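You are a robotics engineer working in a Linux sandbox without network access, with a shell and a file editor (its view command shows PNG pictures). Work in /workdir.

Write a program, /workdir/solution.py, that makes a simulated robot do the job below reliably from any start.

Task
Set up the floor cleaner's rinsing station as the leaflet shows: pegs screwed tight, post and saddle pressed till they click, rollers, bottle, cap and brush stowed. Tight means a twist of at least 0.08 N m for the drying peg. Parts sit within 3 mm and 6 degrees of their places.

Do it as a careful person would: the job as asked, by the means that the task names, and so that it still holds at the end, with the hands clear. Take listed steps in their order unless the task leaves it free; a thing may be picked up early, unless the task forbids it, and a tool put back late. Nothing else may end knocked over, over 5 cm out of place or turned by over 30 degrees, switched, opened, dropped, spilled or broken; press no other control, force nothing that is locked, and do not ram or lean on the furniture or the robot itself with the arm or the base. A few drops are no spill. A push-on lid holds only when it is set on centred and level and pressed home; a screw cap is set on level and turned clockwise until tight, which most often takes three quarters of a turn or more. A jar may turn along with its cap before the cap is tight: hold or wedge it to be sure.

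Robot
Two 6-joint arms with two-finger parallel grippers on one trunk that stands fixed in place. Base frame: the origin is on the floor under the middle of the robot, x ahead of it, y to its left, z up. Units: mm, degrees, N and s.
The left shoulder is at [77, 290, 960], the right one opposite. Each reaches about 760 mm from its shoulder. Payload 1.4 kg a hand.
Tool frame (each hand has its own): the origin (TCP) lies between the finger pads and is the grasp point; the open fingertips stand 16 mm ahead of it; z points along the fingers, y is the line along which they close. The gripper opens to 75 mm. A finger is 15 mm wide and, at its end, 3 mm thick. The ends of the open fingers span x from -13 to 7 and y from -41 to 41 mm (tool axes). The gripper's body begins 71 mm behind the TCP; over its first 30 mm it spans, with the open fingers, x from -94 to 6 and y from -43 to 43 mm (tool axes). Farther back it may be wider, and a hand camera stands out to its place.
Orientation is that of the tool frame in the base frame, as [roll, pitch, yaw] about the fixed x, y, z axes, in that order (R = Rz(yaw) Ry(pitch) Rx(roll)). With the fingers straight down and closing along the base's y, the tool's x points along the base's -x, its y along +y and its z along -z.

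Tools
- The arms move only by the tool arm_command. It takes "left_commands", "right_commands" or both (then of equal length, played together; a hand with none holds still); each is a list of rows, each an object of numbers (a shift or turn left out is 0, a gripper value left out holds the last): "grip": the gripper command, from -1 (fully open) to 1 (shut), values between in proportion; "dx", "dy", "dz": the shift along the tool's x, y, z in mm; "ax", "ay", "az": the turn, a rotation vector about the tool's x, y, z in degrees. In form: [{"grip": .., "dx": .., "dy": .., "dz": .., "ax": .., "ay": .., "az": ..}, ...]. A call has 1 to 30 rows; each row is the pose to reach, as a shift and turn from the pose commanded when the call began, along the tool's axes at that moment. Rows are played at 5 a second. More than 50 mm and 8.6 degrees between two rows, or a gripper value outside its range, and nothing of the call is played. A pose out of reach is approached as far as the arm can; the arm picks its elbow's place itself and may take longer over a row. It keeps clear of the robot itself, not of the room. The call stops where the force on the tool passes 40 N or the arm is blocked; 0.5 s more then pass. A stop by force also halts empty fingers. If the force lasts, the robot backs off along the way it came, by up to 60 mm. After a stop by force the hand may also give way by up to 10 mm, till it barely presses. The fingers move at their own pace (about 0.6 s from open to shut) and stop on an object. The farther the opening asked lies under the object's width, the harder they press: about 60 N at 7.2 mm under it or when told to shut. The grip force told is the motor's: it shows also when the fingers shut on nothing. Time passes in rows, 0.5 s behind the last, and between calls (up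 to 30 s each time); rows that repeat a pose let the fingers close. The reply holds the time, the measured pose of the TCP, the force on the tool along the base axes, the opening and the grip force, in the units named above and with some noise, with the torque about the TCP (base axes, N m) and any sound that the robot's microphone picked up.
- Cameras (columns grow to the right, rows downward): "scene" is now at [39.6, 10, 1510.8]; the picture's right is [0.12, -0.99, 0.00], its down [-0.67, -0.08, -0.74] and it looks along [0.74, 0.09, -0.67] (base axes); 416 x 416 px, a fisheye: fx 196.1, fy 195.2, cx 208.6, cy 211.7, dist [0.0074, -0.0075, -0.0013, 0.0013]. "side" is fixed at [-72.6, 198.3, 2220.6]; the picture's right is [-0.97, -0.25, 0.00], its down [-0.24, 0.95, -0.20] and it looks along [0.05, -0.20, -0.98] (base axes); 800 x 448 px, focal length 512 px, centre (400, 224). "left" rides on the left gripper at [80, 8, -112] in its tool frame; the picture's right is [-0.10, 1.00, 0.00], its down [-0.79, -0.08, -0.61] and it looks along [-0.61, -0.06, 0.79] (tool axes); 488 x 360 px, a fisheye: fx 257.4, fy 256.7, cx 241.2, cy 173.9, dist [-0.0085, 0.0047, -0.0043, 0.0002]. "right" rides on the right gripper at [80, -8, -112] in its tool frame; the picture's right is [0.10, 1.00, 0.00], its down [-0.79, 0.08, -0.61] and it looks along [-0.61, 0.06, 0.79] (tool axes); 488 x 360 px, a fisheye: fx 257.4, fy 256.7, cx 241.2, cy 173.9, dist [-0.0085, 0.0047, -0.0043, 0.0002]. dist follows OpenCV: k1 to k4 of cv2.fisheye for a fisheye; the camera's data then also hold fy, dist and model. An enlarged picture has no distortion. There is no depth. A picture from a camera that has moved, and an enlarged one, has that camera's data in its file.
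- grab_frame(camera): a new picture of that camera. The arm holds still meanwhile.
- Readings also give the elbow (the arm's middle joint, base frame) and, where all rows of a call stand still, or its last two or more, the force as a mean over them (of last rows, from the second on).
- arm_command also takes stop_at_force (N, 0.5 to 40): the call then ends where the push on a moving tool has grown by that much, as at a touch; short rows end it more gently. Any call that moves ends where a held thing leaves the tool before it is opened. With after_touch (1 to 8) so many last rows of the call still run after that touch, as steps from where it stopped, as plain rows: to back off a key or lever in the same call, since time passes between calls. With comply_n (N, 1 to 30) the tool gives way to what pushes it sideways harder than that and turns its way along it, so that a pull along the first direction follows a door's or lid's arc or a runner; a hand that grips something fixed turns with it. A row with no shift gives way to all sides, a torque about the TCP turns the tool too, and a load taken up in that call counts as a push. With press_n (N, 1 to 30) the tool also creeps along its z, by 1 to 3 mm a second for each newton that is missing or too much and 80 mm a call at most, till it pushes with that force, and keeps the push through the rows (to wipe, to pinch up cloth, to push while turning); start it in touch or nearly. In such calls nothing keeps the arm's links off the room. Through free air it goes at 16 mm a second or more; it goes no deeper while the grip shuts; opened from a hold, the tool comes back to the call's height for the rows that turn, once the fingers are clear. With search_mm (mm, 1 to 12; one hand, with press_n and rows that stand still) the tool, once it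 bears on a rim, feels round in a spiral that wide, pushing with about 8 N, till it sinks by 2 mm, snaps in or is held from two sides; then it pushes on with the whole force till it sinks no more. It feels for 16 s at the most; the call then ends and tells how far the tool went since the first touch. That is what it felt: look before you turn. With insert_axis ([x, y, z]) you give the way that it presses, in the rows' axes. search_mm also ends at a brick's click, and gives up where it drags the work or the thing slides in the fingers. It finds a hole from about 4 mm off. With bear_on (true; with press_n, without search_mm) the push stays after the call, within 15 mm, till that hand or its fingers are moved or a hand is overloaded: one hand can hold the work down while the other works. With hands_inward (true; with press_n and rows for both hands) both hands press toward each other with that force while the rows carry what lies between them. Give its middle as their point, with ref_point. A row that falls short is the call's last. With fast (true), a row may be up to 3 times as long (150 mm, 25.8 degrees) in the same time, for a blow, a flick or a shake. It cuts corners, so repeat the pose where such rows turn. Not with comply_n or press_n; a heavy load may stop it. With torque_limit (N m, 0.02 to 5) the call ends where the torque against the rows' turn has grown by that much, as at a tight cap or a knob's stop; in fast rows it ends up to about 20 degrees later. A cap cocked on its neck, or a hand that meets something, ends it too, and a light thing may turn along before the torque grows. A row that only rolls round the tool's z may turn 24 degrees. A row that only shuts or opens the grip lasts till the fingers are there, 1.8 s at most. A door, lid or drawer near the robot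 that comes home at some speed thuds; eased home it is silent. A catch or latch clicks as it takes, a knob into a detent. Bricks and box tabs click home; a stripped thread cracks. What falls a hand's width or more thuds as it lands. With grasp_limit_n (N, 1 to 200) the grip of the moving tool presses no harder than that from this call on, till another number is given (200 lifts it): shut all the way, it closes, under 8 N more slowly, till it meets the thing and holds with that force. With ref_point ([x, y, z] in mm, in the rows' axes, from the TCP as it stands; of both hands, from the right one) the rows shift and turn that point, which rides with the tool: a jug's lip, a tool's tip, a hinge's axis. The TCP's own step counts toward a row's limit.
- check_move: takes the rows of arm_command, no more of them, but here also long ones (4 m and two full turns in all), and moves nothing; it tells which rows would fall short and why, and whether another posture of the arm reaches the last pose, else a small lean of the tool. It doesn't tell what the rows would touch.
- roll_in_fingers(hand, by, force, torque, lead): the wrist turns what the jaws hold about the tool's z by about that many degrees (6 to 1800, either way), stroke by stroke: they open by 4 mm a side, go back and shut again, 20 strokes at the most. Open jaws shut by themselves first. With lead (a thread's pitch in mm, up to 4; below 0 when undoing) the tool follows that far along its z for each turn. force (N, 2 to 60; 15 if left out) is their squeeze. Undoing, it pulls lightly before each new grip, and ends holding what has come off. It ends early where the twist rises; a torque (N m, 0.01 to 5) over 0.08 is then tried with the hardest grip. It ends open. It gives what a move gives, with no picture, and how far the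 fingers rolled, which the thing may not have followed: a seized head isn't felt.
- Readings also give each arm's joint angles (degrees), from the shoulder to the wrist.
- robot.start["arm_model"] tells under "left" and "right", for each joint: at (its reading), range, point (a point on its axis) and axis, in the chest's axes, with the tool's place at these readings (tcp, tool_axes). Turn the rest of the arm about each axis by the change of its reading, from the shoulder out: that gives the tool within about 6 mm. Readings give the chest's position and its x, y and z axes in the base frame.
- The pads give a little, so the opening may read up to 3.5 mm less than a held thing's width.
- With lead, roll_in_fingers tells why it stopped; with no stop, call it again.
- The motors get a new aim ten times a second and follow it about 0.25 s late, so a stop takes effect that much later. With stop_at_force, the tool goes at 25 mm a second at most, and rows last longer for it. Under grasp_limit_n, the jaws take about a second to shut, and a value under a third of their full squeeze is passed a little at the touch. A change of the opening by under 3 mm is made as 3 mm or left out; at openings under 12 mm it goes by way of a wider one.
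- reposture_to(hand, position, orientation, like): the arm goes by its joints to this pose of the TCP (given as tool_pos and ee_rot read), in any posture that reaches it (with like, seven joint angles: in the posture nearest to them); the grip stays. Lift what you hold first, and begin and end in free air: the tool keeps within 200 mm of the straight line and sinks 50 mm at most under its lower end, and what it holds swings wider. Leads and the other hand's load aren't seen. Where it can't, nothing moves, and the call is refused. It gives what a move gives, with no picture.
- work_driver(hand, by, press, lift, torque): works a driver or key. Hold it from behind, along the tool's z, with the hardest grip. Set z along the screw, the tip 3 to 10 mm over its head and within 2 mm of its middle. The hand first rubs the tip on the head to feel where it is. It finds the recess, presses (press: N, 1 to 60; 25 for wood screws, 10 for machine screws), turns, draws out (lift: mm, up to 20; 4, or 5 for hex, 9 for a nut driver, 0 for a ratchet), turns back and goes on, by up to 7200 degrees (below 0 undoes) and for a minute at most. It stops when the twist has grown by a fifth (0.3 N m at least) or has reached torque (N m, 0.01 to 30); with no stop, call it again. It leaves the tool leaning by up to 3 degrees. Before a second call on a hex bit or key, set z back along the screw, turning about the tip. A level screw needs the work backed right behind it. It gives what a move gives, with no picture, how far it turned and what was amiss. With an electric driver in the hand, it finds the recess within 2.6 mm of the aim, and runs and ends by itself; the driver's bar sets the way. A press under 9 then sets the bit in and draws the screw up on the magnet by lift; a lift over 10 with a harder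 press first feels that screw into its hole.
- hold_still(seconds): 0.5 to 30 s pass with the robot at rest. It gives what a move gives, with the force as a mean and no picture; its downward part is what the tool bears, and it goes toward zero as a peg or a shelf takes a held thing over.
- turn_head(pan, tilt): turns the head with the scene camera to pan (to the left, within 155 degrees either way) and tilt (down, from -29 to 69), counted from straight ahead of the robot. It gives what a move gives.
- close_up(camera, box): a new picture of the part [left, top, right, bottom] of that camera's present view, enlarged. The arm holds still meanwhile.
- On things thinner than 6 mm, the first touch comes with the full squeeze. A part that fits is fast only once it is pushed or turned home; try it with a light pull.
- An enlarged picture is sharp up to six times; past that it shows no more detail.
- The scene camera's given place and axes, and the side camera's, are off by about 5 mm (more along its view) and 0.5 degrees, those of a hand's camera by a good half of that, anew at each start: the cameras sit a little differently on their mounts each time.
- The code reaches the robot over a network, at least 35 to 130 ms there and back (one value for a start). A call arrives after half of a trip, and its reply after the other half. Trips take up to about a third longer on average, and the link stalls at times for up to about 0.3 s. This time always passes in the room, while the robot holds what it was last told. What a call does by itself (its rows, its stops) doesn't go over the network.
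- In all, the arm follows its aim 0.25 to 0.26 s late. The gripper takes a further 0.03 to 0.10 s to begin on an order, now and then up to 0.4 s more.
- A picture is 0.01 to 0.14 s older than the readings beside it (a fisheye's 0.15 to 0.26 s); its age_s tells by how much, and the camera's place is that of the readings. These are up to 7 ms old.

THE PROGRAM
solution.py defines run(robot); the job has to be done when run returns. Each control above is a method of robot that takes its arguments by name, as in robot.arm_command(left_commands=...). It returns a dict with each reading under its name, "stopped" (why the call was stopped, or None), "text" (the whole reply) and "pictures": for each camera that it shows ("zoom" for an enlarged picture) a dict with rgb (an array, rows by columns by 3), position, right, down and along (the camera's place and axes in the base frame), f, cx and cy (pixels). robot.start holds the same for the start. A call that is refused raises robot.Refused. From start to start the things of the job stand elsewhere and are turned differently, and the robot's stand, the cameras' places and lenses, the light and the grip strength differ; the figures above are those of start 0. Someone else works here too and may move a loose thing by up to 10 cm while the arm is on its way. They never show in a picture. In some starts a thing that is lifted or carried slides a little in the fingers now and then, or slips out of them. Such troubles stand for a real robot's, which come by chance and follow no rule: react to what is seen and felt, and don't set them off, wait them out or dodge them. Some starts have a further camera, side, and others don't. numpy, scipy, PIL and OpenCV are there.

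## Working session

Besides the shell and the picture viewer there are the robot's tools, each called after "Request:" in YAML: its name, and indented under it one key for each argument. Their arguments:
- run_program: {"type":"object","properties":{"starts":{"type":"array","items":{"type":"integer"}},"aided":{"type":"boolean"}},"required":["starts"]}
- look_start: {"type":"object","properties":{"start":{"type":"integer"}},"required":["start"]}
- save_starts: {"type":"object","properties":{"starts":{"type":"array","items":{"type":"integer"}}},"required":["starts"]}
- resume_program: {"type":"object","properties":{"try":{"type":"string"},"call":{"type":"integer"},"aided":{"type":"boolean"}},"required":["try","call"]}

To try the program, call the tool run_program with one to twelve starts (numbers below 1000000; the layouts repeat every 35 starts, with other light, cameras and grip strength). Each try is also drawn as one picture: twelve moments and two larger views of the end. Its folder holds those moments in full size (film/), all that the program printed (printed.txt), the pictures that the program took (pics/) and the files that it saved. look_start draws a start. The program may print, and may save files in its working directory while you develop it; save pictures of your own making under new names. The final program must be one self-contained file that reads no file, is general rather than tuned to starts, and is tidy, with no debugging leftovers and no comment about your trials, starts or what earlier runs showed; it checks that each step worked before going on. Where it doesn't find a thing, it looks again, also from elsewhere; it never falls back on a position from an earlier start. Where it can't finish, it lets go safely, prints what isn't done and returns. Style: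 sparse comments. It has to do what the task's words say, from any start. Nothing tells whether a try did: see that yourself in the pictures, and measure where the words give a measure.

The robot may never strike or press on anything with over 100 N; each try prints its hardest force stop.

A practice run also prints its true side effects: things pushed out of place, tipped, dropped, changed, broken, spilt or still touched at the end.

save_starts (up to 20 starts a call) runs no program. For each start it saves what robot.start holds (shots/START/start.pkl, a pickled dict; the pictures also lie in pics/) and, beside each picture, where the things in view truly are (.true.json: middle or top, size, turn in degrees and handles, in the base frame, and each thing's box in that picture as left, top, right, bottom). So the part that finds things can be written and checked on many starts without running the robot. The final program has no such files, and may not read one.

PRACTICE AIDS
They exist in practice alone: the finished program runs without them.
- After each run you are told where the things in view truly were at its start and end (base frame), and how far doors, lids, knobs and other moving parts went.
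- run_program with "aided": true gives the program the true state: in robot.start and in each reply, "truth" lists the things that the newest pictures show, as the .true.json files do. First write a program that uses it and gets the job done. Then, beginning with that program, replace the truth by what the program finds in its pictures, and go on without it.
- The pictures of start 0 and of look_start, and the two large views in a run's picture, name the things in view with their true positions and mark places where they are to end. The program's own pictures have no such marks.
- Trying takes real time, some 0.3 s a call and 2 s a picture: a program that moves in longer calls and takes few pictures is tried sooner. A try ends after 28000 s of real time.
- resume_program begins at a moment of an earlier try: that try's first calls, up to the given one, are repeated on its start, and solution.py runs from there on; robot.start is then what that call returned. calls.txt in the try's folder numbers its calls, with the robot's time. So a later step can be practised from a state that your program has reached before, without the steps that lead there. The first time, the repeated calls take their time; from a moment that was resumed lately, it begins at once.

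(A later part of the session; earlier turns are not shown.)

View /workdir/v/a.png

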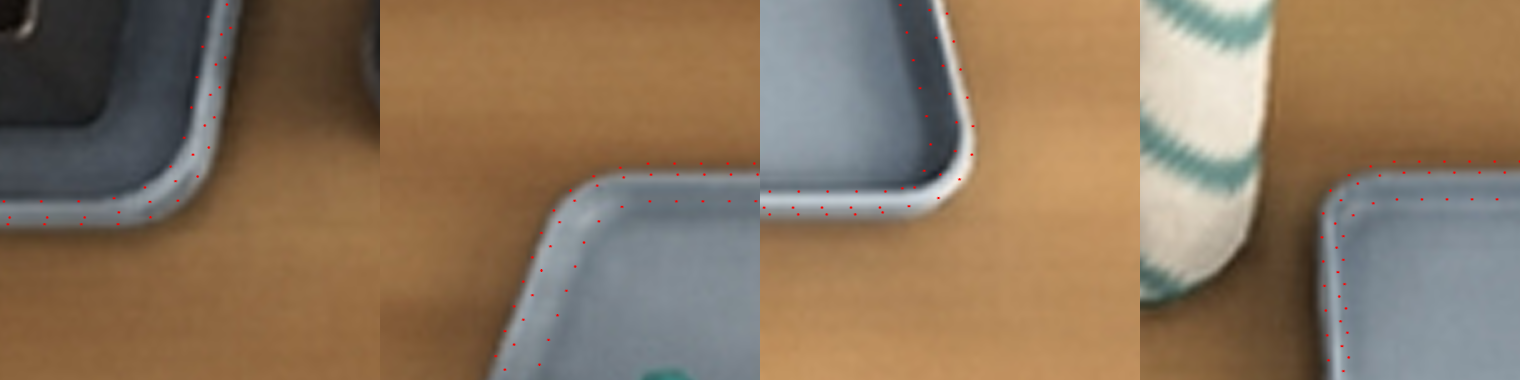

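```bash
cd /workdir && wc -l src/*.py exp/*.py && cat src/a_geom.py src/b_shape.py
```

```text
   129 src/a_geom.py
   144 src/b_shape.py
   111 src/c_parts.py
   337 src/d_vision.py
   206 src/e_detect.py
   179 src/f_arm.py
   213 src/g_plan.py
   306 src/h_job.py
    43 exp/base.py
    40 exp/dev.py
    40 exp/e1.py
    37 exp/e2.py
    25 exp/e3.py
    16 exp/e4.py
    35 exp/e5.py
    33 exp/e6.py
   132 exp/geom0.py
    29 exp/t1.py
  2055 total
"""Sets up the floor cleaner's rinsing station. Lengths are in mm, angles in degrees."""
import collections
import functools
import itertools
import math

import cv2
import numpy as np
from scipy.spatial import ConvexHull
from scipy.spatial.transform import Rotation

X, Y, Z = np.eye(3)


# ---------------------------------------------------------------- geometry

def unit(v):
    v = np.asarray(v, float)
    return v / np.maximum(np.linalg.norm(v, axis=-1, keepdims=True), 1e-12)


def norm(v):
    return float(np.linalg.norm(v))


def rot(degrees):
    return Rotation.from_rotvec(np.array(degrees, float), degrees=True).as_matrix()


def rotvec(R):
    return Rotation.from_matrix(R[:3, :3]).as_rotvec(degrees=True)


def pose(p=(0, 0, 0), R=np.eye(3)):
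    T = np.zeros(np.broadcast_shapes(np.shape(p)[:-1], R.shape[:-2]) + (4, 4))
    T[..., :3, 3], T[..., :3, :3], T[..., 3, 3] = p, R[..., :3, :3], 1
    return T


def shift(x=0.0, y=0.0, z=0.0):
    return pose((x, y, z))


def turn(degrees):
    return pose(R=rot(degrees))


def inv(T):
    return np.linalg.inv(T)


def apply(T, points):
    placed = np.atleast_2d(points) @ np.swapaxes(T[..., :3, :3], -1, -2) + T[..., None, :3, 3]
    return placed[..., 0, :] if np.ndim(points) == 1 else placed


def heading(v):
    return math.degrees(math.atan2(v[1], v[0]))


def angle_between(a, b):
    return math.degrees(math.acos(np.clip(unit(a) @ unit(b), -1, 1)))


def nudged(T, step, pivot=None):
    """T shifted by step[:3] and turned by step[3:] (base axes) about a pivot."""
    pivot = T[:3, 3] if pivot is None else pivot
    R = rot(step[3:])
    return pose(pivot + R @ (T[:3, 3] - pivot) + step[:3], R @ T[:3, :3])


def gap(A, B, at=(0, 0, 0)):
    """The step from pose A to pose B, taken at a point of the moving frame."""
    return np.r_[apply(B, at) - apply(A, at), rotvec(B[:3, :3] @ A[:3, :3].T)]


def line(A, B, mm=10.0, degrees=4.0):
    step = gap(A, B)
    n = int(max(norm(step[:3]) / mm, norm(step[3:]) / degrees)) + 1
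    return np.array([nudged(A, step * k / n) for k in range(1, n + 1)])


# ---------------------------------------------------------------- arm kinematics

SIDE = {'left': 1, 'right': -1}
ARM_BASE = {hand: np.array([60.0, 300.0 * side, 960.0]) for hand, side in SIDE.items()}
SHOULDER, UPPER_ARM, WRIST_LINK = 20.0, 264.0, 74.0
FOREARM, FOREARM_BEND = math.hypot(245, 60), math.degrees(math.atan2(60, 245))
WRIST_IN_TOOL = np.array([-44.0, 0.0, -166.3])
DOWN = np.diag([-1.0, 1.0, -1.0])
JOINT_PLACES = ((0, 0, 0), (SHOULDER, 0, 0), (0, 0, UPPER_ARM), (245, 0, 60), (0, 0, -WRIST_LINK), (0, 0, 0))
JOINT_AXES = np.array([Z, Y, Y, Y, X, Z])
JOINT_ZERO = np.array([0.0, 0, 90, 90, 0, 0])
JOINT_MIN = np.array([-140.0, -88, 2, -88, -88, -118])
JOINT_MAX = np.array([140.0, 118, 175, 88, 88, 118])
JOINT_STIFFNESS = np.array([70.0, 66, 66, 21, 12, 12])  # N m per radian
JOINT_LAG = np.array([0.15, 0.3, 0.21, 0.18, 0.27, 0.22])


def arm_frames(hand, q):
    """Frames behind each of the six joints, then the tool's."""
    frames = [pose(ARM_BASE[hand])]
    for k, (place, axis) in enumerate(zip(JOINT_PLACES, JOINT_AXES)):
        frames.append(frames[-1] @ pose(place, rot((q[..., k, None] - JOINT_ZERO[k]) * axis)))
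    return np.array(frames[1:] + [frames[-1] @ pose(R=DOWN) @ pose(-WRIST_IN_TOOL)])


def forward(hand, q):
    return arm_frames(hand, q)[-1]


def inverse(hand, T):
    """Elbow-up joint angles of tool poses. Out of reach, the elbow comes out straight."""
    x, y, z = (apply(T, WRIST_IN_TOOL) - ARM_BASE[hand]).T
    yaw = np.arctan2(y, x)
    rows = np.swapaxes((T[..., :3, :3] @ DOWN).T, 0, 1)
    ahead, aside = np.cos(yaw) * rows[0] + np.sin(yaw) * rows[1], np.cos(yaw) * rows[1] - np.sin(yaw) * rows[0]
    pitch = np.arctan2(ahead[2], rows[2][2])
    r, h = np.hypot(x, y) - SHOULDER + WRIST_LINK * np.sin(pitch), z + WRIST_LINK * np.cos(pitch)
    bend = np.arccos(np.clip((r * r + h * h - UPPER_ARM ** 2 - FOREARM ** 2) / (2 * UPPER_ARM * FOREARM), -1, 1))
    lift = np.arctan2(r, h) - np.arctan2(FOREARM * np.sin(bend), UPPER_ARM + FOREARM * np.cos(bend))
    elbow = bend + math.radians(FOREARM_BEND)
    return np.degrees([yaw, lift, elbow, pitch + math.pi - lift - elbow,
                       -np.arcsin(np.clip(aside[2], -1, 1)), np.arctan2(aside[0], aside[1])]).T


def tool_pose(p, azimuth, lean=0.0):
    """Fingers down with the camera behind them as seen along the azimuth, then leant to point that way."""
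    return pose(p, rot(Z * azimuth) @ rot(Y * -lean) @ DOWN)


# ---------------------------------------------------------------- shapes

class Solid:
    """A skin over rounded rectangles (x0, x1, y0, y1, corner radius, z). The last one may be a cavity's floor."""

    def __init__(self, sections, tint=None, steps=3):
        self.sections, self.tint, self.steps = np.array(sections, float), tint, steps

    def rings(self):
        angles = np.radians([90 * k + 90 * i / self.steps for k in range(4) for i in range(self.steps + 1)])
        rings = []
        for x0, x1, y0, y1, r, z in self.sections:
            corners = [(x1 - r, y1 - r), (x0 + r, y1 - r), (x0 + r, y0 + r), (x1 - r, y0 + r)]
            xy = np.repeat(corners, self.steps + 1, axis=0) + r * np.c_[np.cos(angles), np.sin(angles)]
            rings.append(np.c_[xy, np.full(len(xy), z)])
        first, last = (np.tile(ring.mean(0), (len(ring), 1)) for ring in (rings[0], rings[-1]))
        return np.array([first] + rings + [last])

    def distance(self, points):
        def sideways(x0, x1, y0, y1, r, _):
            d = np.abs(points[:, :2] - ((x0 + x1) / 2, (y0 + y1) / 2)) - ((x1 - x0) / 2 - r, (y1 - y0) / 2 - r)
            return np.hypot(*np.maximum(d, 0).T) + np.minimum(d.max(1), 0) - r

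        s, z = self.sections, points[:, 2]
        a, b = sideways(*s[np.argmax(s[:, 1] - s[:, 0])]), np.maximum(s[:, 5].min() - z, z - s[:, 5].max())
        outside = np.hypot(np.maximum(a, 0), np.maximum(b, 0)) + np.minimum(np.maximum(a, b), 0)
        return np.maximum(outside, np.minimum(-sideways(*s[-1]), z - s[-1, 5]))


def lathe(profile, tint=None, x=0, y=0):
    return Solid([(x - r, x + r, y - r, y + r, r, z) for r, z in profile], tint, 8)


def block(width, depth, radius, profile, tint=None, x=0, y=0):
    """A rounded rectangle swept along a profile of (inset, z)."""
    a, b = width / 2, depth / 2
    return Solid([(x - a + i, x + a - i, y - b + i, y + b - i, max(radius - i, 0.01), z) for i, z in profile], tint)


def box(x0, x1, y0, y1, z0, z1):
    return Solid([(x0, x1, y0, y1, 0.01, z) for z in (z0, z1)], steps=1)


class Shape:
    """A mesh of flat quadrangles, with the edges that a camera can see."""

    def __init__(self, *solids):
        self.solids = solids
        quads, normals, tints, edges, flanks, creases = [], [], [], [], [], []
        for solid in solids:
            V = solid.rings()
            W = np.roll(V, -1, axis=1)
            Q = np.stack([V[:-1], W[:-1], W[1:], V[1:]], axis=2)
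            N = np.cross(Q[:, :, 2] - Q[:, :, 0], Q[:, :, 3] - Q[:, :, 1])
            real = np.linalg.norm(N, axis=2).max(0) > 1e-6
            Q, N = Q[:, real], unit(N[:, real])
            quads.append(Q.reshape(-1, 4, 3))
            normals.append(N.reshape(-1, 3))
            tints += [solid.tint] * len(quads[-1])
            for ends, a, b, sharp in ((Q[1:, :, :2], N[:-1], N[1:], True),
                                      (Q[:, :, ::3], N, np.roll(N, 1, axis=1), False)):
                edges.append(ends.reshape(-1, 2, 3))
                flanks.append(np.stack([a, b], axis=2).reshape(-1, 2, 3))
                creases.append(((a * b).sum(2) < 0.88).ravel() & sharp)
        self.quads, self.normals, self.tints = np.vstack(quads), np.vstack(normals), np.array(tints)
        self.edges, self.flanks, self.creases = np.vstack(edges), np.vstack(flanks), np.hstack(creases)
        diagonals = self.quads[:, 2:] - self.quads[:, :2]
        self.areas = np.linalg.norm(np.cross(diagonals[:, 0], diagonals[:, 1]), axis=1) / 2
        self.centres, self.area = self.quads.mean(1), self.areas.sum()
        self.radii = np.linalg.norm(self.quads - self.centres[:, None], axis=2).max(1)
        self.low, self.high = self.quads.min((0, 1)), self.quads.max((0, 1))
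        self.middle, self.size = (self.low + self.high) / 2, norm(self.high - self.low)
        self.corners = np.array(list(itertools.product(*zip(self.low, self.high))))

    def distance(self, points):
        return np.min([solid.distance(points) for solid in self.solids], axis=0)

    @functools.cache
    def specks(self, count):
        """Points spread over the faces by area, with the numbers of their faces."""
        a, b, c, d = self.quads.transpose(1, 0, 2)
        n = np.arange(count) + 0.5
        k = np.searchsorted(np.cumsum(self.areas), n * self.area / count)
        u, v = (n * 0.754877666 % 1)[:, None], (n * 0.569840291 % 1)[:, None]
        near, far = (np.linalg.norm(side[k], axis=1, keepdims=True) for side in (b - a, c - d))
        v *= (near + far) / (near + np.sqrt(near ** 2 + v * (far ** 2 - near ** 2)))
        return (1 - v) * (a[k] + u * (b - a)[k]) + v * (d[k] + u * (c - d)[k]), k

    def outposts(self):
        """A few points far from each other that stand for the whole shape."""
        points = np.vstack([self.quads[:, 0], self.specks(500)[0]])
        chosen, apart = [], np.linalg.norm(points - self.middle, axis=1) * 4
        for _ in range(48):
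            chosen.append(points[np.argmax(apart)])
            apart = np.minimum(apart, np.linalg.norm(points - chosen[-1], axis=1))
        return np.array(chosen)

    def bulk(self):
        """The mean area of its silhouette, roughly."""
        return ConvexHull(self.quads.reshape(-1, 3)).area / 4

    def hides(self, eye, points):
        """Which points the shape hides from the eye, all given in the shape's frame."""
        hidden = np.zeros(len(points), bool)
        length = np.linalg.norm(points - eye, axis=1)
        rays = (points - eye) / length[:, None]
        slabs = (np.array([self.low, self.high]) - eye)[:, None] / np.where(rays == 0, 1e-9, rays)
        enter, leave = slabs.min(0).max(1), slabs.max(0).min(1)
        near = np.flatnonzero((enter <= leave) & (enter < length) & (leave > 0))
        if not len(near):
            return hidden
        height = ((self.centres - eye) * self.normals).sum(1)
        front = np.flatnonzero(height < -1e-6)
        towards = self.centres[front] - eye
        cone = (towards ** 2).sum(1) - self.radii[front] ** 2
        i, j = np.nonzero(rays[near] @ towards.T > np.where(cone > 0, np.sqrt(np.abs(cone)), -np.inf))
        i, j = near[i], front[j]
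        depth = height[j] / np.minimum((rays[i] * self.normals[j]).sum(1), -1e-9)
        before = depth < length[i] - 0.7
        i, j = i[before], j[before]
        spokes = self.quads[j] - (eye + rays[i] * depth[before, None])[:, None]
        inside = (np.cross(spokes, np.roll(spokes, -1, axis=1)) * self.normals[j, None]).sum(2) > -1e-9
        hidden[i[inside.all(1)]] = True
        return hidden

    def outline(self, eye, spacing):
        """Evenly spread places on the contours and creases, as edge numbers and fractions."""
        sight = eye - self.edges[:, 0]
        facing = (self.flanks * sight[:, None]).sum(2) > 0
        drawn = np.flatnonzero((facing[:, 0] != facing[:, 1]) | (facing[:, 0] & self.creases))
        along = self.edges[drawn, 1] - self.edges[drawn, 0]
        length = np.linalg.norm(np.cross(along, unit(sight[drawn])), axis=1)
        total = np.cumsum(length)
        marks = np.arange(spacing / 2, total[-1], spacing)
        k = np.searchsorted(total, marks)
        return drawn[k], 1 - (total[k] - marks) / length[k]

    def on_edges(self, index, fraction):
        along = self.edges[index, 1] - self.edges[index, 0]
        return self.edges[index, 0] + along * fraction[:, None], unit(along)
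```

```bash
cd /workdir && cat src/c_parts.py
```

```text
# ---------------------------------------------------------------- the robot's body and the kit

FULL_OPENING = 75.0
FINGER = ((-69, -93, 7, 27), (-55, -93, 7, 27), (-44, -60, 7, 21), (-29, -37.5, 7, 12.5), (-9, -25.7, 7, 6),
          (10, -12, 7, 3), (16, -4.5, 5.5, 2.7))
HAND = Shape(box(-95, 8, -45, 45, -91, -56), lathe([(30, -200), (30, -91)], x=-44))
LINKS = {1: Shape(box(-25, 25, -30, 30, -40, 300)),
         2: Shape(box(-30, 60, -33, 33, -30, 80), box(60, 215, -22, 22, 22, 82), box(215, 275, -33, 33, 33, 87)),
         3: Shape(box(0, 70, -33, 33, -47, 20), box(35, 95, -27, 27, -101, -47)),
         6: Shape(box(0, 70, -8, 8, -117, -103), box(65, 97, -20, 20, -128, -96))}


def finger_shape(opening):
    w = opening / 2
    shape = Shape(*[Solid([(x0, x1, *sorted((s * w, s * (w + thick))), 0.01, z) for z, x0, x1, thick in FINGER], steps=1)
                    for s in (1, -1)])
    shape.creases[:] = False
    return shape


def arm_balls(hand, opening):
    """Balls (x, y, z, radius) that cover the arm, by the number of the frame that carries them."""
    rows = ((14, 2, (-4, 4)), (7, 2, (-12, -3, 5)), (-2, 2.5, (-18, -7, 4)), (-12, 4, (-24, -10, 4)),
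            (-24, 6, (-30, -14, 2)), (-38, 10, (-42, -22, -1)), (-58, 15, (-80, -55, -30, -5)))
    tool = [(x, s * (opening / 2 + r), z, r) for s in (1, -1) for z, r, xs in rows for x in xs]
    tool += [(x, y, -80, 19) for x in (-80, -56, -32, -7) for y in (-32, 0, 32)]
    tool += [(-44, 0, -118, 34), (-82, 0, -103, 21), (-44, 0, -166, 44), (80, 8 * SIDE[hand], -112, 21),
             (50, 0, -110, 12), (20, 0, -108, 12)]
    return {6: np.array(tool), 3: np.array([(0, 0, 0, 48), (68, 0, -74, 46)]),
            2: np.array([(x, 0, 55, 42) for x in (70, 130, 190)])}


TABLE, TRAY_FLOOR = 740.0, 4.0
UPRIGHT, INVERTED, ON_FACE, ON_EDGE = (turn(v) for v in (Z * 0, X * 180, X * 90, Y * 90))


class Kind:
    """A sort of thing. Grips are (height, azimuth, width, cost); entry is how deep it goes into or over its host."""

    def __init__(self, name, solids, rests=(UPRIGHT,), grips=(), squeeze=30, entry=0, fastening=None):
        self.name, self.shape, self.rests = name, Shape(*solids), rests
        self.grips, self.squeeze, self.entry, self.fastening = grips, squeeze, entry, fastening
        self.proud = {None: 2.5, 'click': 5, 'screw': 8}[fastening]
        self.round = all(solid.steps == 8 for solid in solids)
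        self.turns = turn(np.arange(0, 360, 20 if self.round else 180)[:, None] * Z)

    def difference(self, A, B):
        """How far two poses lie apart, leaving aside turns that do not show."""
        points = self.shape.corners * ((0, 0, 1) if self.round else 1)
        turns = self.turns if self.grips else self.turns[:1]
        return np.linalg.norm(apply(A @ turns, points) - apply(B, points), axis=2).max(1).min()

    def resting(self, rest, yaw, x, y, floor):
        T = turn(Z * yaw) @ rest
        middle = apply(T, self.shape.middle)
        return shift(x - middle[0], y - middle[1], floor - apply(T, self.shape.corners)[:, 2].min()) @ T


TRAY = Kind('tray', [block(280, 330, 12, [(0, 0), (0, 12), (3, 12), (3, TRAY_FLOOR)], 'tray')])
SOCKET = Kind('socket', [lathe([(11, 0), (11, 20), (7.5, 20), (7.5, 0.1)], 'tray')])
LEAFLET = Kind('leaflet', [block(420, 3, 0, [(0, 0), (0, 300)], 'print')], (turn(X * -28),))
FOOT = Kind('station foot', [
    block(264, 216, 15.4, [(0, 4.4), (0, 15), (3, 18)], 'grey'), box(-40, 40, -40, 40, 0, 4.4),
    *[lathe([(16, 18), (16, 31.9), (8, 32), (6.4, 30.4), (6.4, 18.1)], 'pale', x, 64) for x in (-92, 92)],
    block(47, 37, 5, [(0, 18), (0, 41.7), (1.1, 41.8), (3.2, 39.7), (3.2, 18.1)], 'grey', 0, 68),
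    lathe([(26.9, 18), (26.9, 35.9), (25.6, 36), (23.8, 34.2), (23.8, 18.1)], 'grey', -46, 2),
    lathe([(11.8, 18), (11.8, 50), (10.1, 50), (7.9, 47.8), (7.9, 18.1)], 'grey', 46, 2),
    block(246.8, 65, 4.8, [(0, 18), (0, 27.7), (2.7, 25), (2.7, 18.1)], 'grey', 0, -68)])
TROUGH = Kind('rinsing trough', [block(240, 58, 5, [(1.5, 0), (0, 1.5), (0, 42), (2.8, 39.6), (2.8, 4)], 'dark')],
              (UPRIGHT, ON_FACE), [(31, 0, 58, 0)], entry=10)
PLATE = Kind('scrubbing plate', [
    block(232, 50, 3.2, [(1, 0), (0, 1), (0, 5.8)], 'teal'),
    block(30, 14, 3.5, [(0, 5.8), (0, 49.6), (2.4, 52)], 'teal')],
    (UPRIGHT,), [(42, 0, 14, 0), (42, 90, 30, 1)], entry=38)
PEG = Kind('drying peg', [lathe([(4.5, 0), (6, 1.5), (6, 12), (9, 12), (9, 88.4), (5.5, 92)], 'pale')],
           (UPRIGHT, ON_FACE), [(76, 0, 18, 0), (40, 0, 18, 3)], entry=12, fastening='screw')
POST = Kind('parking post', [
    block(40, 30, 4.5, [(1.8, 0), (0, 1.8), (0, 111.5)], 'dark'),
    block(28, 20, 3.3, [(0, 111.5), (0, 124), (2, 126)], 'dark'),
    *[box(-8, 8, -15.05, 15.05, z - 1.15, z + 1.15) for z in (71, 79, 87)]],
    (UPRIGHT, ON_FACE, ON_EDGE),
    [(z, *across, cost) for z, cost in ((94, 0), (60, 1.5), (22, 2)) for across in ((0, 30), (90, 40))],
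    squeeze=60, entry=24, fastening='click')
SADDLE = Kind('parking saddle', [
    block(39.2, 31.2, 7, [(5.7, 14.5), (5.7, 2.3), (3.4, 0), (0, 0), (0, 15)], 'teal'),
    block(56, 31, 4, [(2, 15), (0, 17), (0, 24.7)], 'teal'),
    *[block(10, 31, 3.3, [(0, 24.7), (0, 43), (3, 46)], 'teal', x) for x in (-23, 23)]],
    (UPRIGHT, ON_FACE, ON_EDGE, INVERTED), [(20, 0, 31, 0), (30, 90, 56, 0), (4, 90, 39, 3)],
    squeeze=60, entry=14.5, fastening='click')
ROLLER = Kind('roller', [
    lathe([(10, 2.5), (12.5, 0), (25.5, 0), (25.5, 2.5)], 'teal'),
    lathe([(26, 2.5), (28, 7), (28, 132), (26, 136.5), (10, 136.5), (10, 60)], 'pile'),
    lathe([(25.5, 60), (25.5, 139), (12.5, 139), (10, 136.5), (10, 61)], 'teal')],
    (UPRIGHT, ON_FACE), [(118, 0, 56, 0), (75, 0, 56, 3)], squeeze=25, entry=80)
BOTTLE = Kind('bottle', [
    lathe([(20, 0), (23, 3), (23, 84.2), (13, 99.6)], 'label'), lathe([(13, 99.6), (13, 117.5), (11.5, 119)], 'dark')],
    (UPRIGHT, ON_FACE), [(74, 0, 46, 0), (116, 0, 26, 1), (40, 0, 46, 3)], squeeze=25, entry=18)
CAP = Kind('measuring cap', [lathe([(14, 19), (14, 2), (16, 0), (17.5, 0), (17.5, 20.5), (16, 22)], 'orange')],
           (UPRIGHT, ON_FACE, INVERTED), [(15, 0, 35, 0)], squeeze=15, entry=19)
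BRUSH = Kind('brush', [lathe([(5, 0), (7, 2), (7, 93.3)], 'yellow'), lathe([(11.7, 93.3), (11.7, 134)], 'pale')],
             (UPRIGHT, ON_FACE), [(115, 0, 23, 0), (50, 0, 14, 4)], squeeze=20, entry=32)

KIT = (TRAY, TRAY, FOOT, LEAFLET, PLATE, TROUGH, ROLLER, ROLLER, BOTTLE, POST, SADDLE, CAP, BRUSH, PEG, PEG)

# The leaflet's steps: the part, the step whose part takes it (0 is the foot), and its place on that host.
STEPS = {1: (TROUGH, 0, (0, -68, 18)), 2: (PLATE, 1, (0, 0, 4)), 3: (PEG, 0, (-92, 64, 20)), 4: (PEG, 0, (92, 64, 20)),
         5: (POST, 0, (0, 68, 18)), 6: (SADDLE, 5, (0, 0, 111.5)), 7: (ROLLER, 3, (0, 0, 12)),
         8: (ROLLER, 4, (0, 0, 12)), 9: (BOTTLE, 0, (-46, 2, 18)), 10: (CAP, 9, (0, 0, 100)),
         11: (BRUSH, 0, (46, 2, 18))}
```

```bash
cd /workdir && cat src/d_vision.py
```

```text
# ---------------------------------------------------------------- fitting shapes to pictures

REACH, FINE = 16, 4  # how far edges are sought from an outline, and the cells per pixel of that search


class Frame:
    """A pose that may ride on another."""

    def __init__(self, local, parent=None):
        self.local, self.parent = local, parent
        self.prior = self.pivot = self.covariance = None

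    @property
    def world(self):
        return self.parent.world @ self.local if self.parent else self.local

    def chain(self):
        return [self] + (self.parent.chain() if self.parent else [])

    def attach(self, parent):
        self.local, self.parent = inv(parent.world) @ self.world if parent else self.world, parent

    def loosen(self, spread, pivot=(0, 0, 0)):
        """Readies the frame for a fit. The spread counts along the parent's axes, about a point of its own."""
        self.prior, self.pivot = self.local, pivot
        self.covariance = spread if np.ndim(spread) == 2 else np.diag(np.square(spread))
        return self

    def motion(self, points):
        """How world points that ride on this frame move with its six values."""
        axes = self.parent.world[:3, :3] if self.parent else np.eye(3)
        arm = points - apply(self.world, self.pivot)
        swing = np.cross(axes.T, arm[:, None]).transpose(0, 2, 1) * (math.pi / 180)
        return np.concatenate([np.broadcast_to(axes, swing.shape), swing], axis=2)


def camera_pose(picture):
    axes = np.array([picture['right'], picture['down'], picture['along']], float).T
    return pose(picture['position'], Rotation.from_matrix(axes).as_matrix())


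def sample(image, uv):
    uv = np.asarray(uv, np.float32)
    return cv2.remap(image, uv[..., 0], uv[..., 1], cv2.INTER_LINEAR, borderMode=cv2.BORDER_REPLICATE)


def joined(tiles, camera, f, span):
    """Pictures taken from one place, redrawn as one picture along the camera's axes."""
    extent = np.rint(np.multiply(span, f)).astype(int)
    rays = np.dstack([*np.meshgrid(*(np.arange(n) + 0.5 - n / 2 for n in extent)), np.full(extent[::-1], f)])
    total, weights = 0.0, 1e-9
    for tile in tiles:
        p = rays @ (camera[:3, :3].T @ camera_pose(tile)[:3, :3])
        uv = p[..., :2] / np.maximum(p[..., 2:], 1) * tile['f'] + (tile['cx'], tile['cy'])
        inset = np.minimum(uv, tile['rgb'].shape[1::-1] - uv).min(2, keepdims=True)
        weight = np.maximum(inset, 0) + 1e-3 * np.exp(np.minimum(inset, 0) / 8)
        total, weights = total + weight * sample(np.ascontiguousarray(tile['rgb']), uv - 0.5), weights + weight
    return {'rgb': np.rint(total / weights).astype(np.uint8), 'f': f, 'cx': extent[0] / 2, 'cy': extent[1] / 2}


class View:
    """An undistorted picture and the frame of its camera."""
    DIRECTIONS = 8

    def __init__(self, picture, frame):
        self.rgb, self.f, self.frame = np.ascontiguousarray(picture['rgb']), float(picture['f']), frame
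        self.centre = np.array([picture['cx'], picture['cy']], float) - 0.5
        self.extent = np.array(self.rgb.shape[1::-1])
        self.tone = cv2.GaussianBlur(np.sqrt(self.rgb.astype(np.float32) + 12) * 16, (0, 0), 0.9)
        gx, gy = (cv2.Sobel(self.tone, cv2.CV_32F, *order, scale=1 / 8) for order in ((1, 0), (0, 1)))
        mean = np.full((1, 3), 1 / 3, np.float32)
        xx, yy, xy = (cv2.GaussianBlur(cv2.transform(v, mean), (3, 3), 0) for v in (gx * gx, gy * gy, gx * gy))
        self.slope = np.dstack([xx - yy, 2 * xy])
        self.grain = max(0.25, float(np.percentile(np.sqrt(xx + yy)[::4, ::4], 35)))
        self.maps = {}

    def project(self, points):
        return self.pixels(apply(inv(self.frame.world), points))

    def pixels(self, p):
        return p[..., :2] / np.maximum(p[..., 2:], 1e-3) * self.f + self.centre.astype(p.dtype)

    def spot(self, uv, height):
        """Where the rays of pixels come down to a height."""
        C = self.frame.world
        rays = (uv - self.centre) / self.f @ C[:3, :2].T + C[:3, 2]
        return C[:3, 3] + rays * (height - C[2, 3]) / np.minimum(rays[..., 2:], -1e-3)

    def contains(self, uv, border=4):
        return ((uv > border) & (uv < self.extent - 1 - border)).all(-1)

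    def edge_map(self, cell):
        """Nearness to an edge, for each direction of edge, on a grid of so many pixels."""
        if cell not in self.maps:
            power, twice = cv2.cartToPolar(self.slope[..., 0], self.slope[..., 1])
            size = np.sqrt(power)
            crest = size / (cv2.dilate(size, np.ones((3, 3))) + 1e-6)
            strength = crest ** 2 * np.maximum(size - self.grain, 0) / (size + 2 * self.grain)
            layers = []
            for k in range(self.DIRECTIONS):
                off = np.abs(twice * (self.DIRECTIONS / (2 * math.pi)) - k)
                layer = strength * np.clip(1.5 - np.minimum(off, self.DIRECTIONS - off) * 1.2, 0, 1)
                layer = cv2.dilate(layer, np.ones((cell + 1, cell + 1)))[::cell, ::cell]
                layers.append(cv2.GaussianBlur(layer, (0, 0), 0.8))
            layers = np.array(layers)
            self.maps[cell] = np.pad(layers - 0.8 * layers.mean(0), ((0, 0), (1, 1), (1, 1)))
        return self.maps[cell]

    def edge_score(self, uv, across, cell):
        """Mean nearness to edges of like direction, for many placings of an outline."""
        layers = self.edge_map(cell)
        k = np.rint(np.arctan2(across[..., 1], across[..., 0]) * self.DIRECTIONS / math.pi).astype(int)
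        u = np.clip(uv[..., 0] / cell + 1.5, 0, layers.shape[2] - 1).astype(int)
        v = np.clip(uv[..., 1] / cell + 1.5, 0, layers.shape[1] - 1).astype(int)
        return layers[k % self.DIRECTIONS, v, u].mean(-1)

    def edges_near(self, uv, across, reach):
        """Offsets and strengths of the edges that cross short lines through the given pixels."""
        t = np.arange(-reach - 2, reach + 3)
        line = uv[:, None] + t[:, None] * across[:, None]
        side = across[:, None, ::-1] * (1, -1)
        profile = sum(sample(self.tone, line + s * side) for s in (-2, 0, 2)) / 3
        g = np.sqrt(((profile[:, 2:] - profile[:, :-2]) ** 2).mean(2)) / 2
        a, b, c = g[:, :-2], g[:, 1:-1], g[:, 2:]
        slope = unit(sample(self.slope, line[:, 2:-2]))
        twice = np.c_[across[:, 0] ** 2 - across[:, 1] ** 2, 2 * across[:, 0] * across[:, 1]]
        peak = (b > a) & (b >= c) & ((slope * twice[:, None]).sum(2) > 0.6)
        offset = t[2:-2] + np.clip((a - c) / np.minimum(2 * (a - 2 * b + c), -1e-6), -0.5, 0.5)
        return offset, peak * np.maximum(b - 1.2 * self.grain, 0) / (b + 3 * self.grain)


class Camera:
    def __init__(self, robot, name, picture, parent=None):
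        self.robot, self.name = robot, name
        self.f, self.centre = picture['f'], np.array([picture['cx'], picture['cy']])
        self.extent = np.array(picture['rgb'].shape[1::-1])
        self.frame = Frame(camera_pose(picture))
        self.frame.attach(parent)

    def enlarge(self, middle, half):
        """A close-up of a square of the picture plane one unit ahead of the fisheye."""
        rays = middle + half * np.array(list(itertools.product((-1, 0, 1), repeat=2)))
        pixels = unit(rays) * np.arctan(np.linalg.norm(rays, axis=1, keepdims=True)) * self.f + self.centre
        u, v = pixels.reshape(3, 3, 2).transpose(2, 0, 1)
        low = np.clip([u[0].max(), v[:, 0].max()], 0, self.extent - 24)
        high = np.clip([u[2].min(), v[:, 2].min()], low + 24, self.extent)
        return self.robot.close_up(camera=self.name, box=[round(float(c)) for c in (*low, *high)])['pictures']['zoom']

    def mosaic(self, columns, rows, pitch):
        """One wide, sharp view joined from a grid of close-ups."""
        cells = list(itertools.product(range(columns), range(rows)))
        tiles = [self.enlarge((np.add(cell, 0.5) - (columns / 2, rows / 2)) * pitch, 0.55 * pitch) for cell in cells]
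        return View(joined(tiles, self.frame.world, self.extent.min() / pitch, (columns * pitch, rows * pitch)), self.frame)

    def view(self, points, margin=15):
        p = apply(inv(self.frame.world), points)
        depth = np.maximum(p[:, 2:], 40)
        rays = np.clip(p[:, :2] / depth, (-1.1, -0.8), (1.1, 0.7))
        low, high = rays.min(0), rays.max(0)
        return View(self.enlarge((low + high) / 2, max((high - low).max() / 2 + margin / depth.mean(), 0.14)), self.frame)


class Body:
    def __init__(self, shape, frame):
        self.shape, self.frame = shape, frame

    @property
    def pose(self):
        return self.frame.world

    @property
    def middle(self):
        return apply(self.pose, self.shape.middle)

    @property
    def corners(self):
        return apply(self.pose, self.shape.corners)


class Thing(Body):
    def __init__(self, kind, T):
        super().__init__(kind.shape, Frame(T))
        self.kind = kind


def unhidden(eye, points, bodies):
    seen = np.ones(len(points), bool)
    for body in bodies:
        back = inv(body.pose)
        seen[seen] = ~body.shape.hides(apply(back, eye), apply(back, points[seen]))
    return seen


class Trace:
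    """The visible edges of one body in one view."""

    def __init__(self, view, body, blockers):
        self.view, self.body, self.blockers = view, body, [body] + [b for b in blockers if b is not body]
        self.support = 0.0
        self.draw()

    def draw(self):
        T, eye, shape = self.body.pose, self.view.frame.world[:3, 3], self.body.shape
        spacing = 2.5 * norm(self.body.middle - eye) / self.view.f
        index, fraction = shape.outline(apply(inv(T), eye), spacing)
        points, tangents = shape.on_edges(index, fraction)
        k = np.flatnonzero(self.view.contains(self.view.project(apply(T, points))))
        stride = 1 + len(k) // 1600
        k = k[::stride]
        k = k[unhidden(eye, apply(T, points[k]), self.blockers)]
        self.points, self.tangents, self.length = points[k], tangents[k], len(k) * stride * spacing

    def pixels(self):
        return self.view.project(apply(self.body.pose, self.points))

    def directions(self):
        ahead = self.view.project(apply(self.body.pose, self.points + 0.1 * self.tangents))
        return unit(ahead - self.pixels())[:, ::-1] * (1, -1)

    def jacobian(self, frames):
        C, points = self.view.frame.world, apply(self.body.pose, self.points)
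        p = apply(inv(C), points)
        lens = (C[:3, :2].T - (p[:, :2] / p[:, 2:])[:, :, None] * C[:3, 2]) * (self.view.f / p[:, 2, None, None])
        J = np.zeros((len(points), 2, 6 * len(frames)))
        carriers, holders = self.body.frame.chain(), self.view.frame.chain()
        for k, frame in enumerate(frames):
            sign = (frame in carriers) - (frame in holders)
            if sign:
                J[:, :, 6 * k:6 * k + 6] = sign * lens @ frame.motion(points)
        self.scale = self.view.f / p[:, 2]
        return J

    def seek(self, frames):
        """For each point: how it moves across its edge, the edges found along that line, and its weight."""
        across, J = self.directions(), self.jacobian(frames)
        tolerance = np.hypot(0.6, 0.2 * self.scale)[:, None]
        offsets, strengths = self.view.edges_near(self.pixels(), across, REACH)
        cells = np.clip(np.rint(offsets / tolerance * FINE).astype(int) + REACH * FINE, 0, 2 * REACH * FINE)
        edges = np.zeros((len(cells), 2 * REACH * FINE + 1), np.float32)
        np.add.at(edges, (np.nonzero(strengths)[0], cells[strengths > 0]), strengths[strengths > 0])
        edges[:, [0, -1]] = 0
        return (J * across[:, :, None]).sum(1) / tolerance, edges, np.full(len(cells), min(0.25, 50 / len(cells)))


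class Fit:
    """Moves frames until the outlines of bodies lie on the edges in the views."""

    def __init__(self, frames):
        self.frames, self.traces = list(frames), []
        self.stiffness = np.zeros((6 * len(self.frames),) * 2)
        for k, frame in enumerate(self.frames):
            self.stiffness[6 * k:6 * k + 6, 6 * k:6 * k + 6] = inv(frame.covariance)
        self.information, self.cost, self.random = self.stiffness, 0.0, np.random.default_rng(0)

    def strain(self):
        return np.concatenate([gap(f.prior, f.local, f.pivot) for f in self.frames])

    def step(self, values):
        for frame, v in zip(self.frames, values.reshape(-1, 6)):
            frame.local = nudged(frame.local, v, apply(frame.local, frame.pivot))

    def spread(self, frame):
        k = 6 * self.frames.index(frame)
        return inv(self.information)[k:k + 6, k:k + 6]

    def support(self, body):
        """The share of a body's outline that lies on edges, over all the views that should show it."""
        traces = [(trace.support, len(trace.points) ** 0.5) for trace in self.traces if trace.body is body]
        return sum(s * n for s, n in traces) / max(sum(n for _, n in traces), 1)

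    def root(self, doubt):
        """Turns unit noise into likely steps, with what was seen so far trusted that many times less."""
        return inv(np.linalg.cholesky(self.stiffness + (self.information - self.stiffness) / doubt)).T

    def search(self, traces):
        """A coarse, annealed random search over all that is still uncertain."""
        root, outlines = self.root(10), []
        for trace in traces:
            few = slice(None, None, max(1, len(trace.points) * len(traces) // 240))
            outlines.append((trace.view, trace.pixels()[few].astype(np.float32), trace.directions()[few],
                             (trace.jacobian(self.frames)[few].reshape(-1, len(root)) @ root).astype(np.float32)))
        moves = np.vstack([outline[3] for outline in outlines])
        sizes, modes = np.linalg.svd(moves * math.sqrt(2 / len(moves)), full_matrices=False)[1:]
        if sizes[0] < 2:
            return
        sizes, modes = sizes[sizes > 1], modes[sizes > 1]
        tries = self.random.normal(size=(int(np.clip(120 * sizes[0], 500, 4000)), len(sizes))) * 1.2
        for cell in [c for c in (16, 8, 8, 4, 4) if c < sizes[0] * 0.8] + [2, 2]:
            tries[-1] = 0
            steps = (tries @ modes).astype(np.float32)
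            score = sum(view.edge_score(uv + (steps @ J.T).reshape(len(steps), -1, 2), across, cell) * len(J)
                        for view, uv, across, J in outlines) / len(moves)
            best = tries[np.argsort(0.003 * (tries ** 2).sum(1) - score)[:40]]
            jitter = self.random.normal(size=(600, len(sizes))) * np.minimum(0.5, 0.5 * cell / sizes)
            tries = np.vstack([best, np.tile(best, (15, 1)) + jitter])
        self.step(root @ modes.T @ best[0])

    def settle(self, doubts=()):
        """Slides the outlines on to the edges, from where they are and from scattered starts, and keeps the best."""
        rates, edges, weights = (np.concatenate(v) for v in zip(*(trace.seek(self.frames) for trace in self.traces)))
        n, strain, rates = rates.shape[1], self.strain(), rates.astype(np.float32)
        products = (rates[:, :, None].astype(float) * rates[:, None]).reshape(len(rates), -1)
        steps = np.vstack([np.zeros(n), -strain] + [self.random.normal(size=(8, n)) @ self.root(d).T for d in doubts])
        places = np.linspace(-REACH, REACH, edges.shape[1], dtype=np.float32)
        for blur, rounds in ((2.2, 3), (1.5, 2), (1.0, 4)):
            bell = np.exp(-0.5 * (places[np.abs(places) < 3.5 * blur] / blur) ** 2)[None]
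            mass, moment = (cv2.filter2D(v, -1, bell, borderType=cv2.BORDER_CONSTANT) for v in (edges, edges * places))
            for k in range(rounds + (blur == 1)):
                offsets = np.clip(steps.astype(np.float32) @ rates.T, -REACH, REACH)
                cells = np.rint((offsets + REACH) * FINE).astype(int) + len(places) * np.arange(len(rates))
                near = mass.take(cells)
                if k < rounds:
                    share = weights / (near + 0.15)
                    H = self.stiffness + ((share * near) @ products).reshape(-1, n, n)
                    g = (share * (moment.take(cells) - near * offsets)) @ rates - (steps + strain) @ self.stiffness
                    steps = steps + 1.3 * np.linalg.solve(H, g[..., None])[..., 0]
        costs = 0.5 * ((steps + strain) @ self.stiffness * (steps + strain)).sum(1) - np.log1p(near / 0.15) @ weights
        best = np.argmin(costs)
        self.step(steps[best])
        self.information, self.cost = H[best], costs[best]
        ends = np.cumsum([len(trace.points) for trace in self.traces])
        for trace, found in zip(self.traces, np.split(near[best], ends)):
            trace.support = float((found / (found + 0.15)).mean())

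    def add(self, body, sights, roam=True):
        """Takes in a body as seen in several views, each given with the bodies that may hide it."""
        traces = [trace for view, blockers in sights if len((trace := Trace(view, body, blockers)).points) > 25]
        if traces and roam:
            self.search(traces)
        for trace in traces:
            trace.draw()
        self.traces += [trace for trace in traces if len(trace.points) > 25]
        if self.traces:
            self.settle((30, 200, 1500))
        return self.support(body)
```

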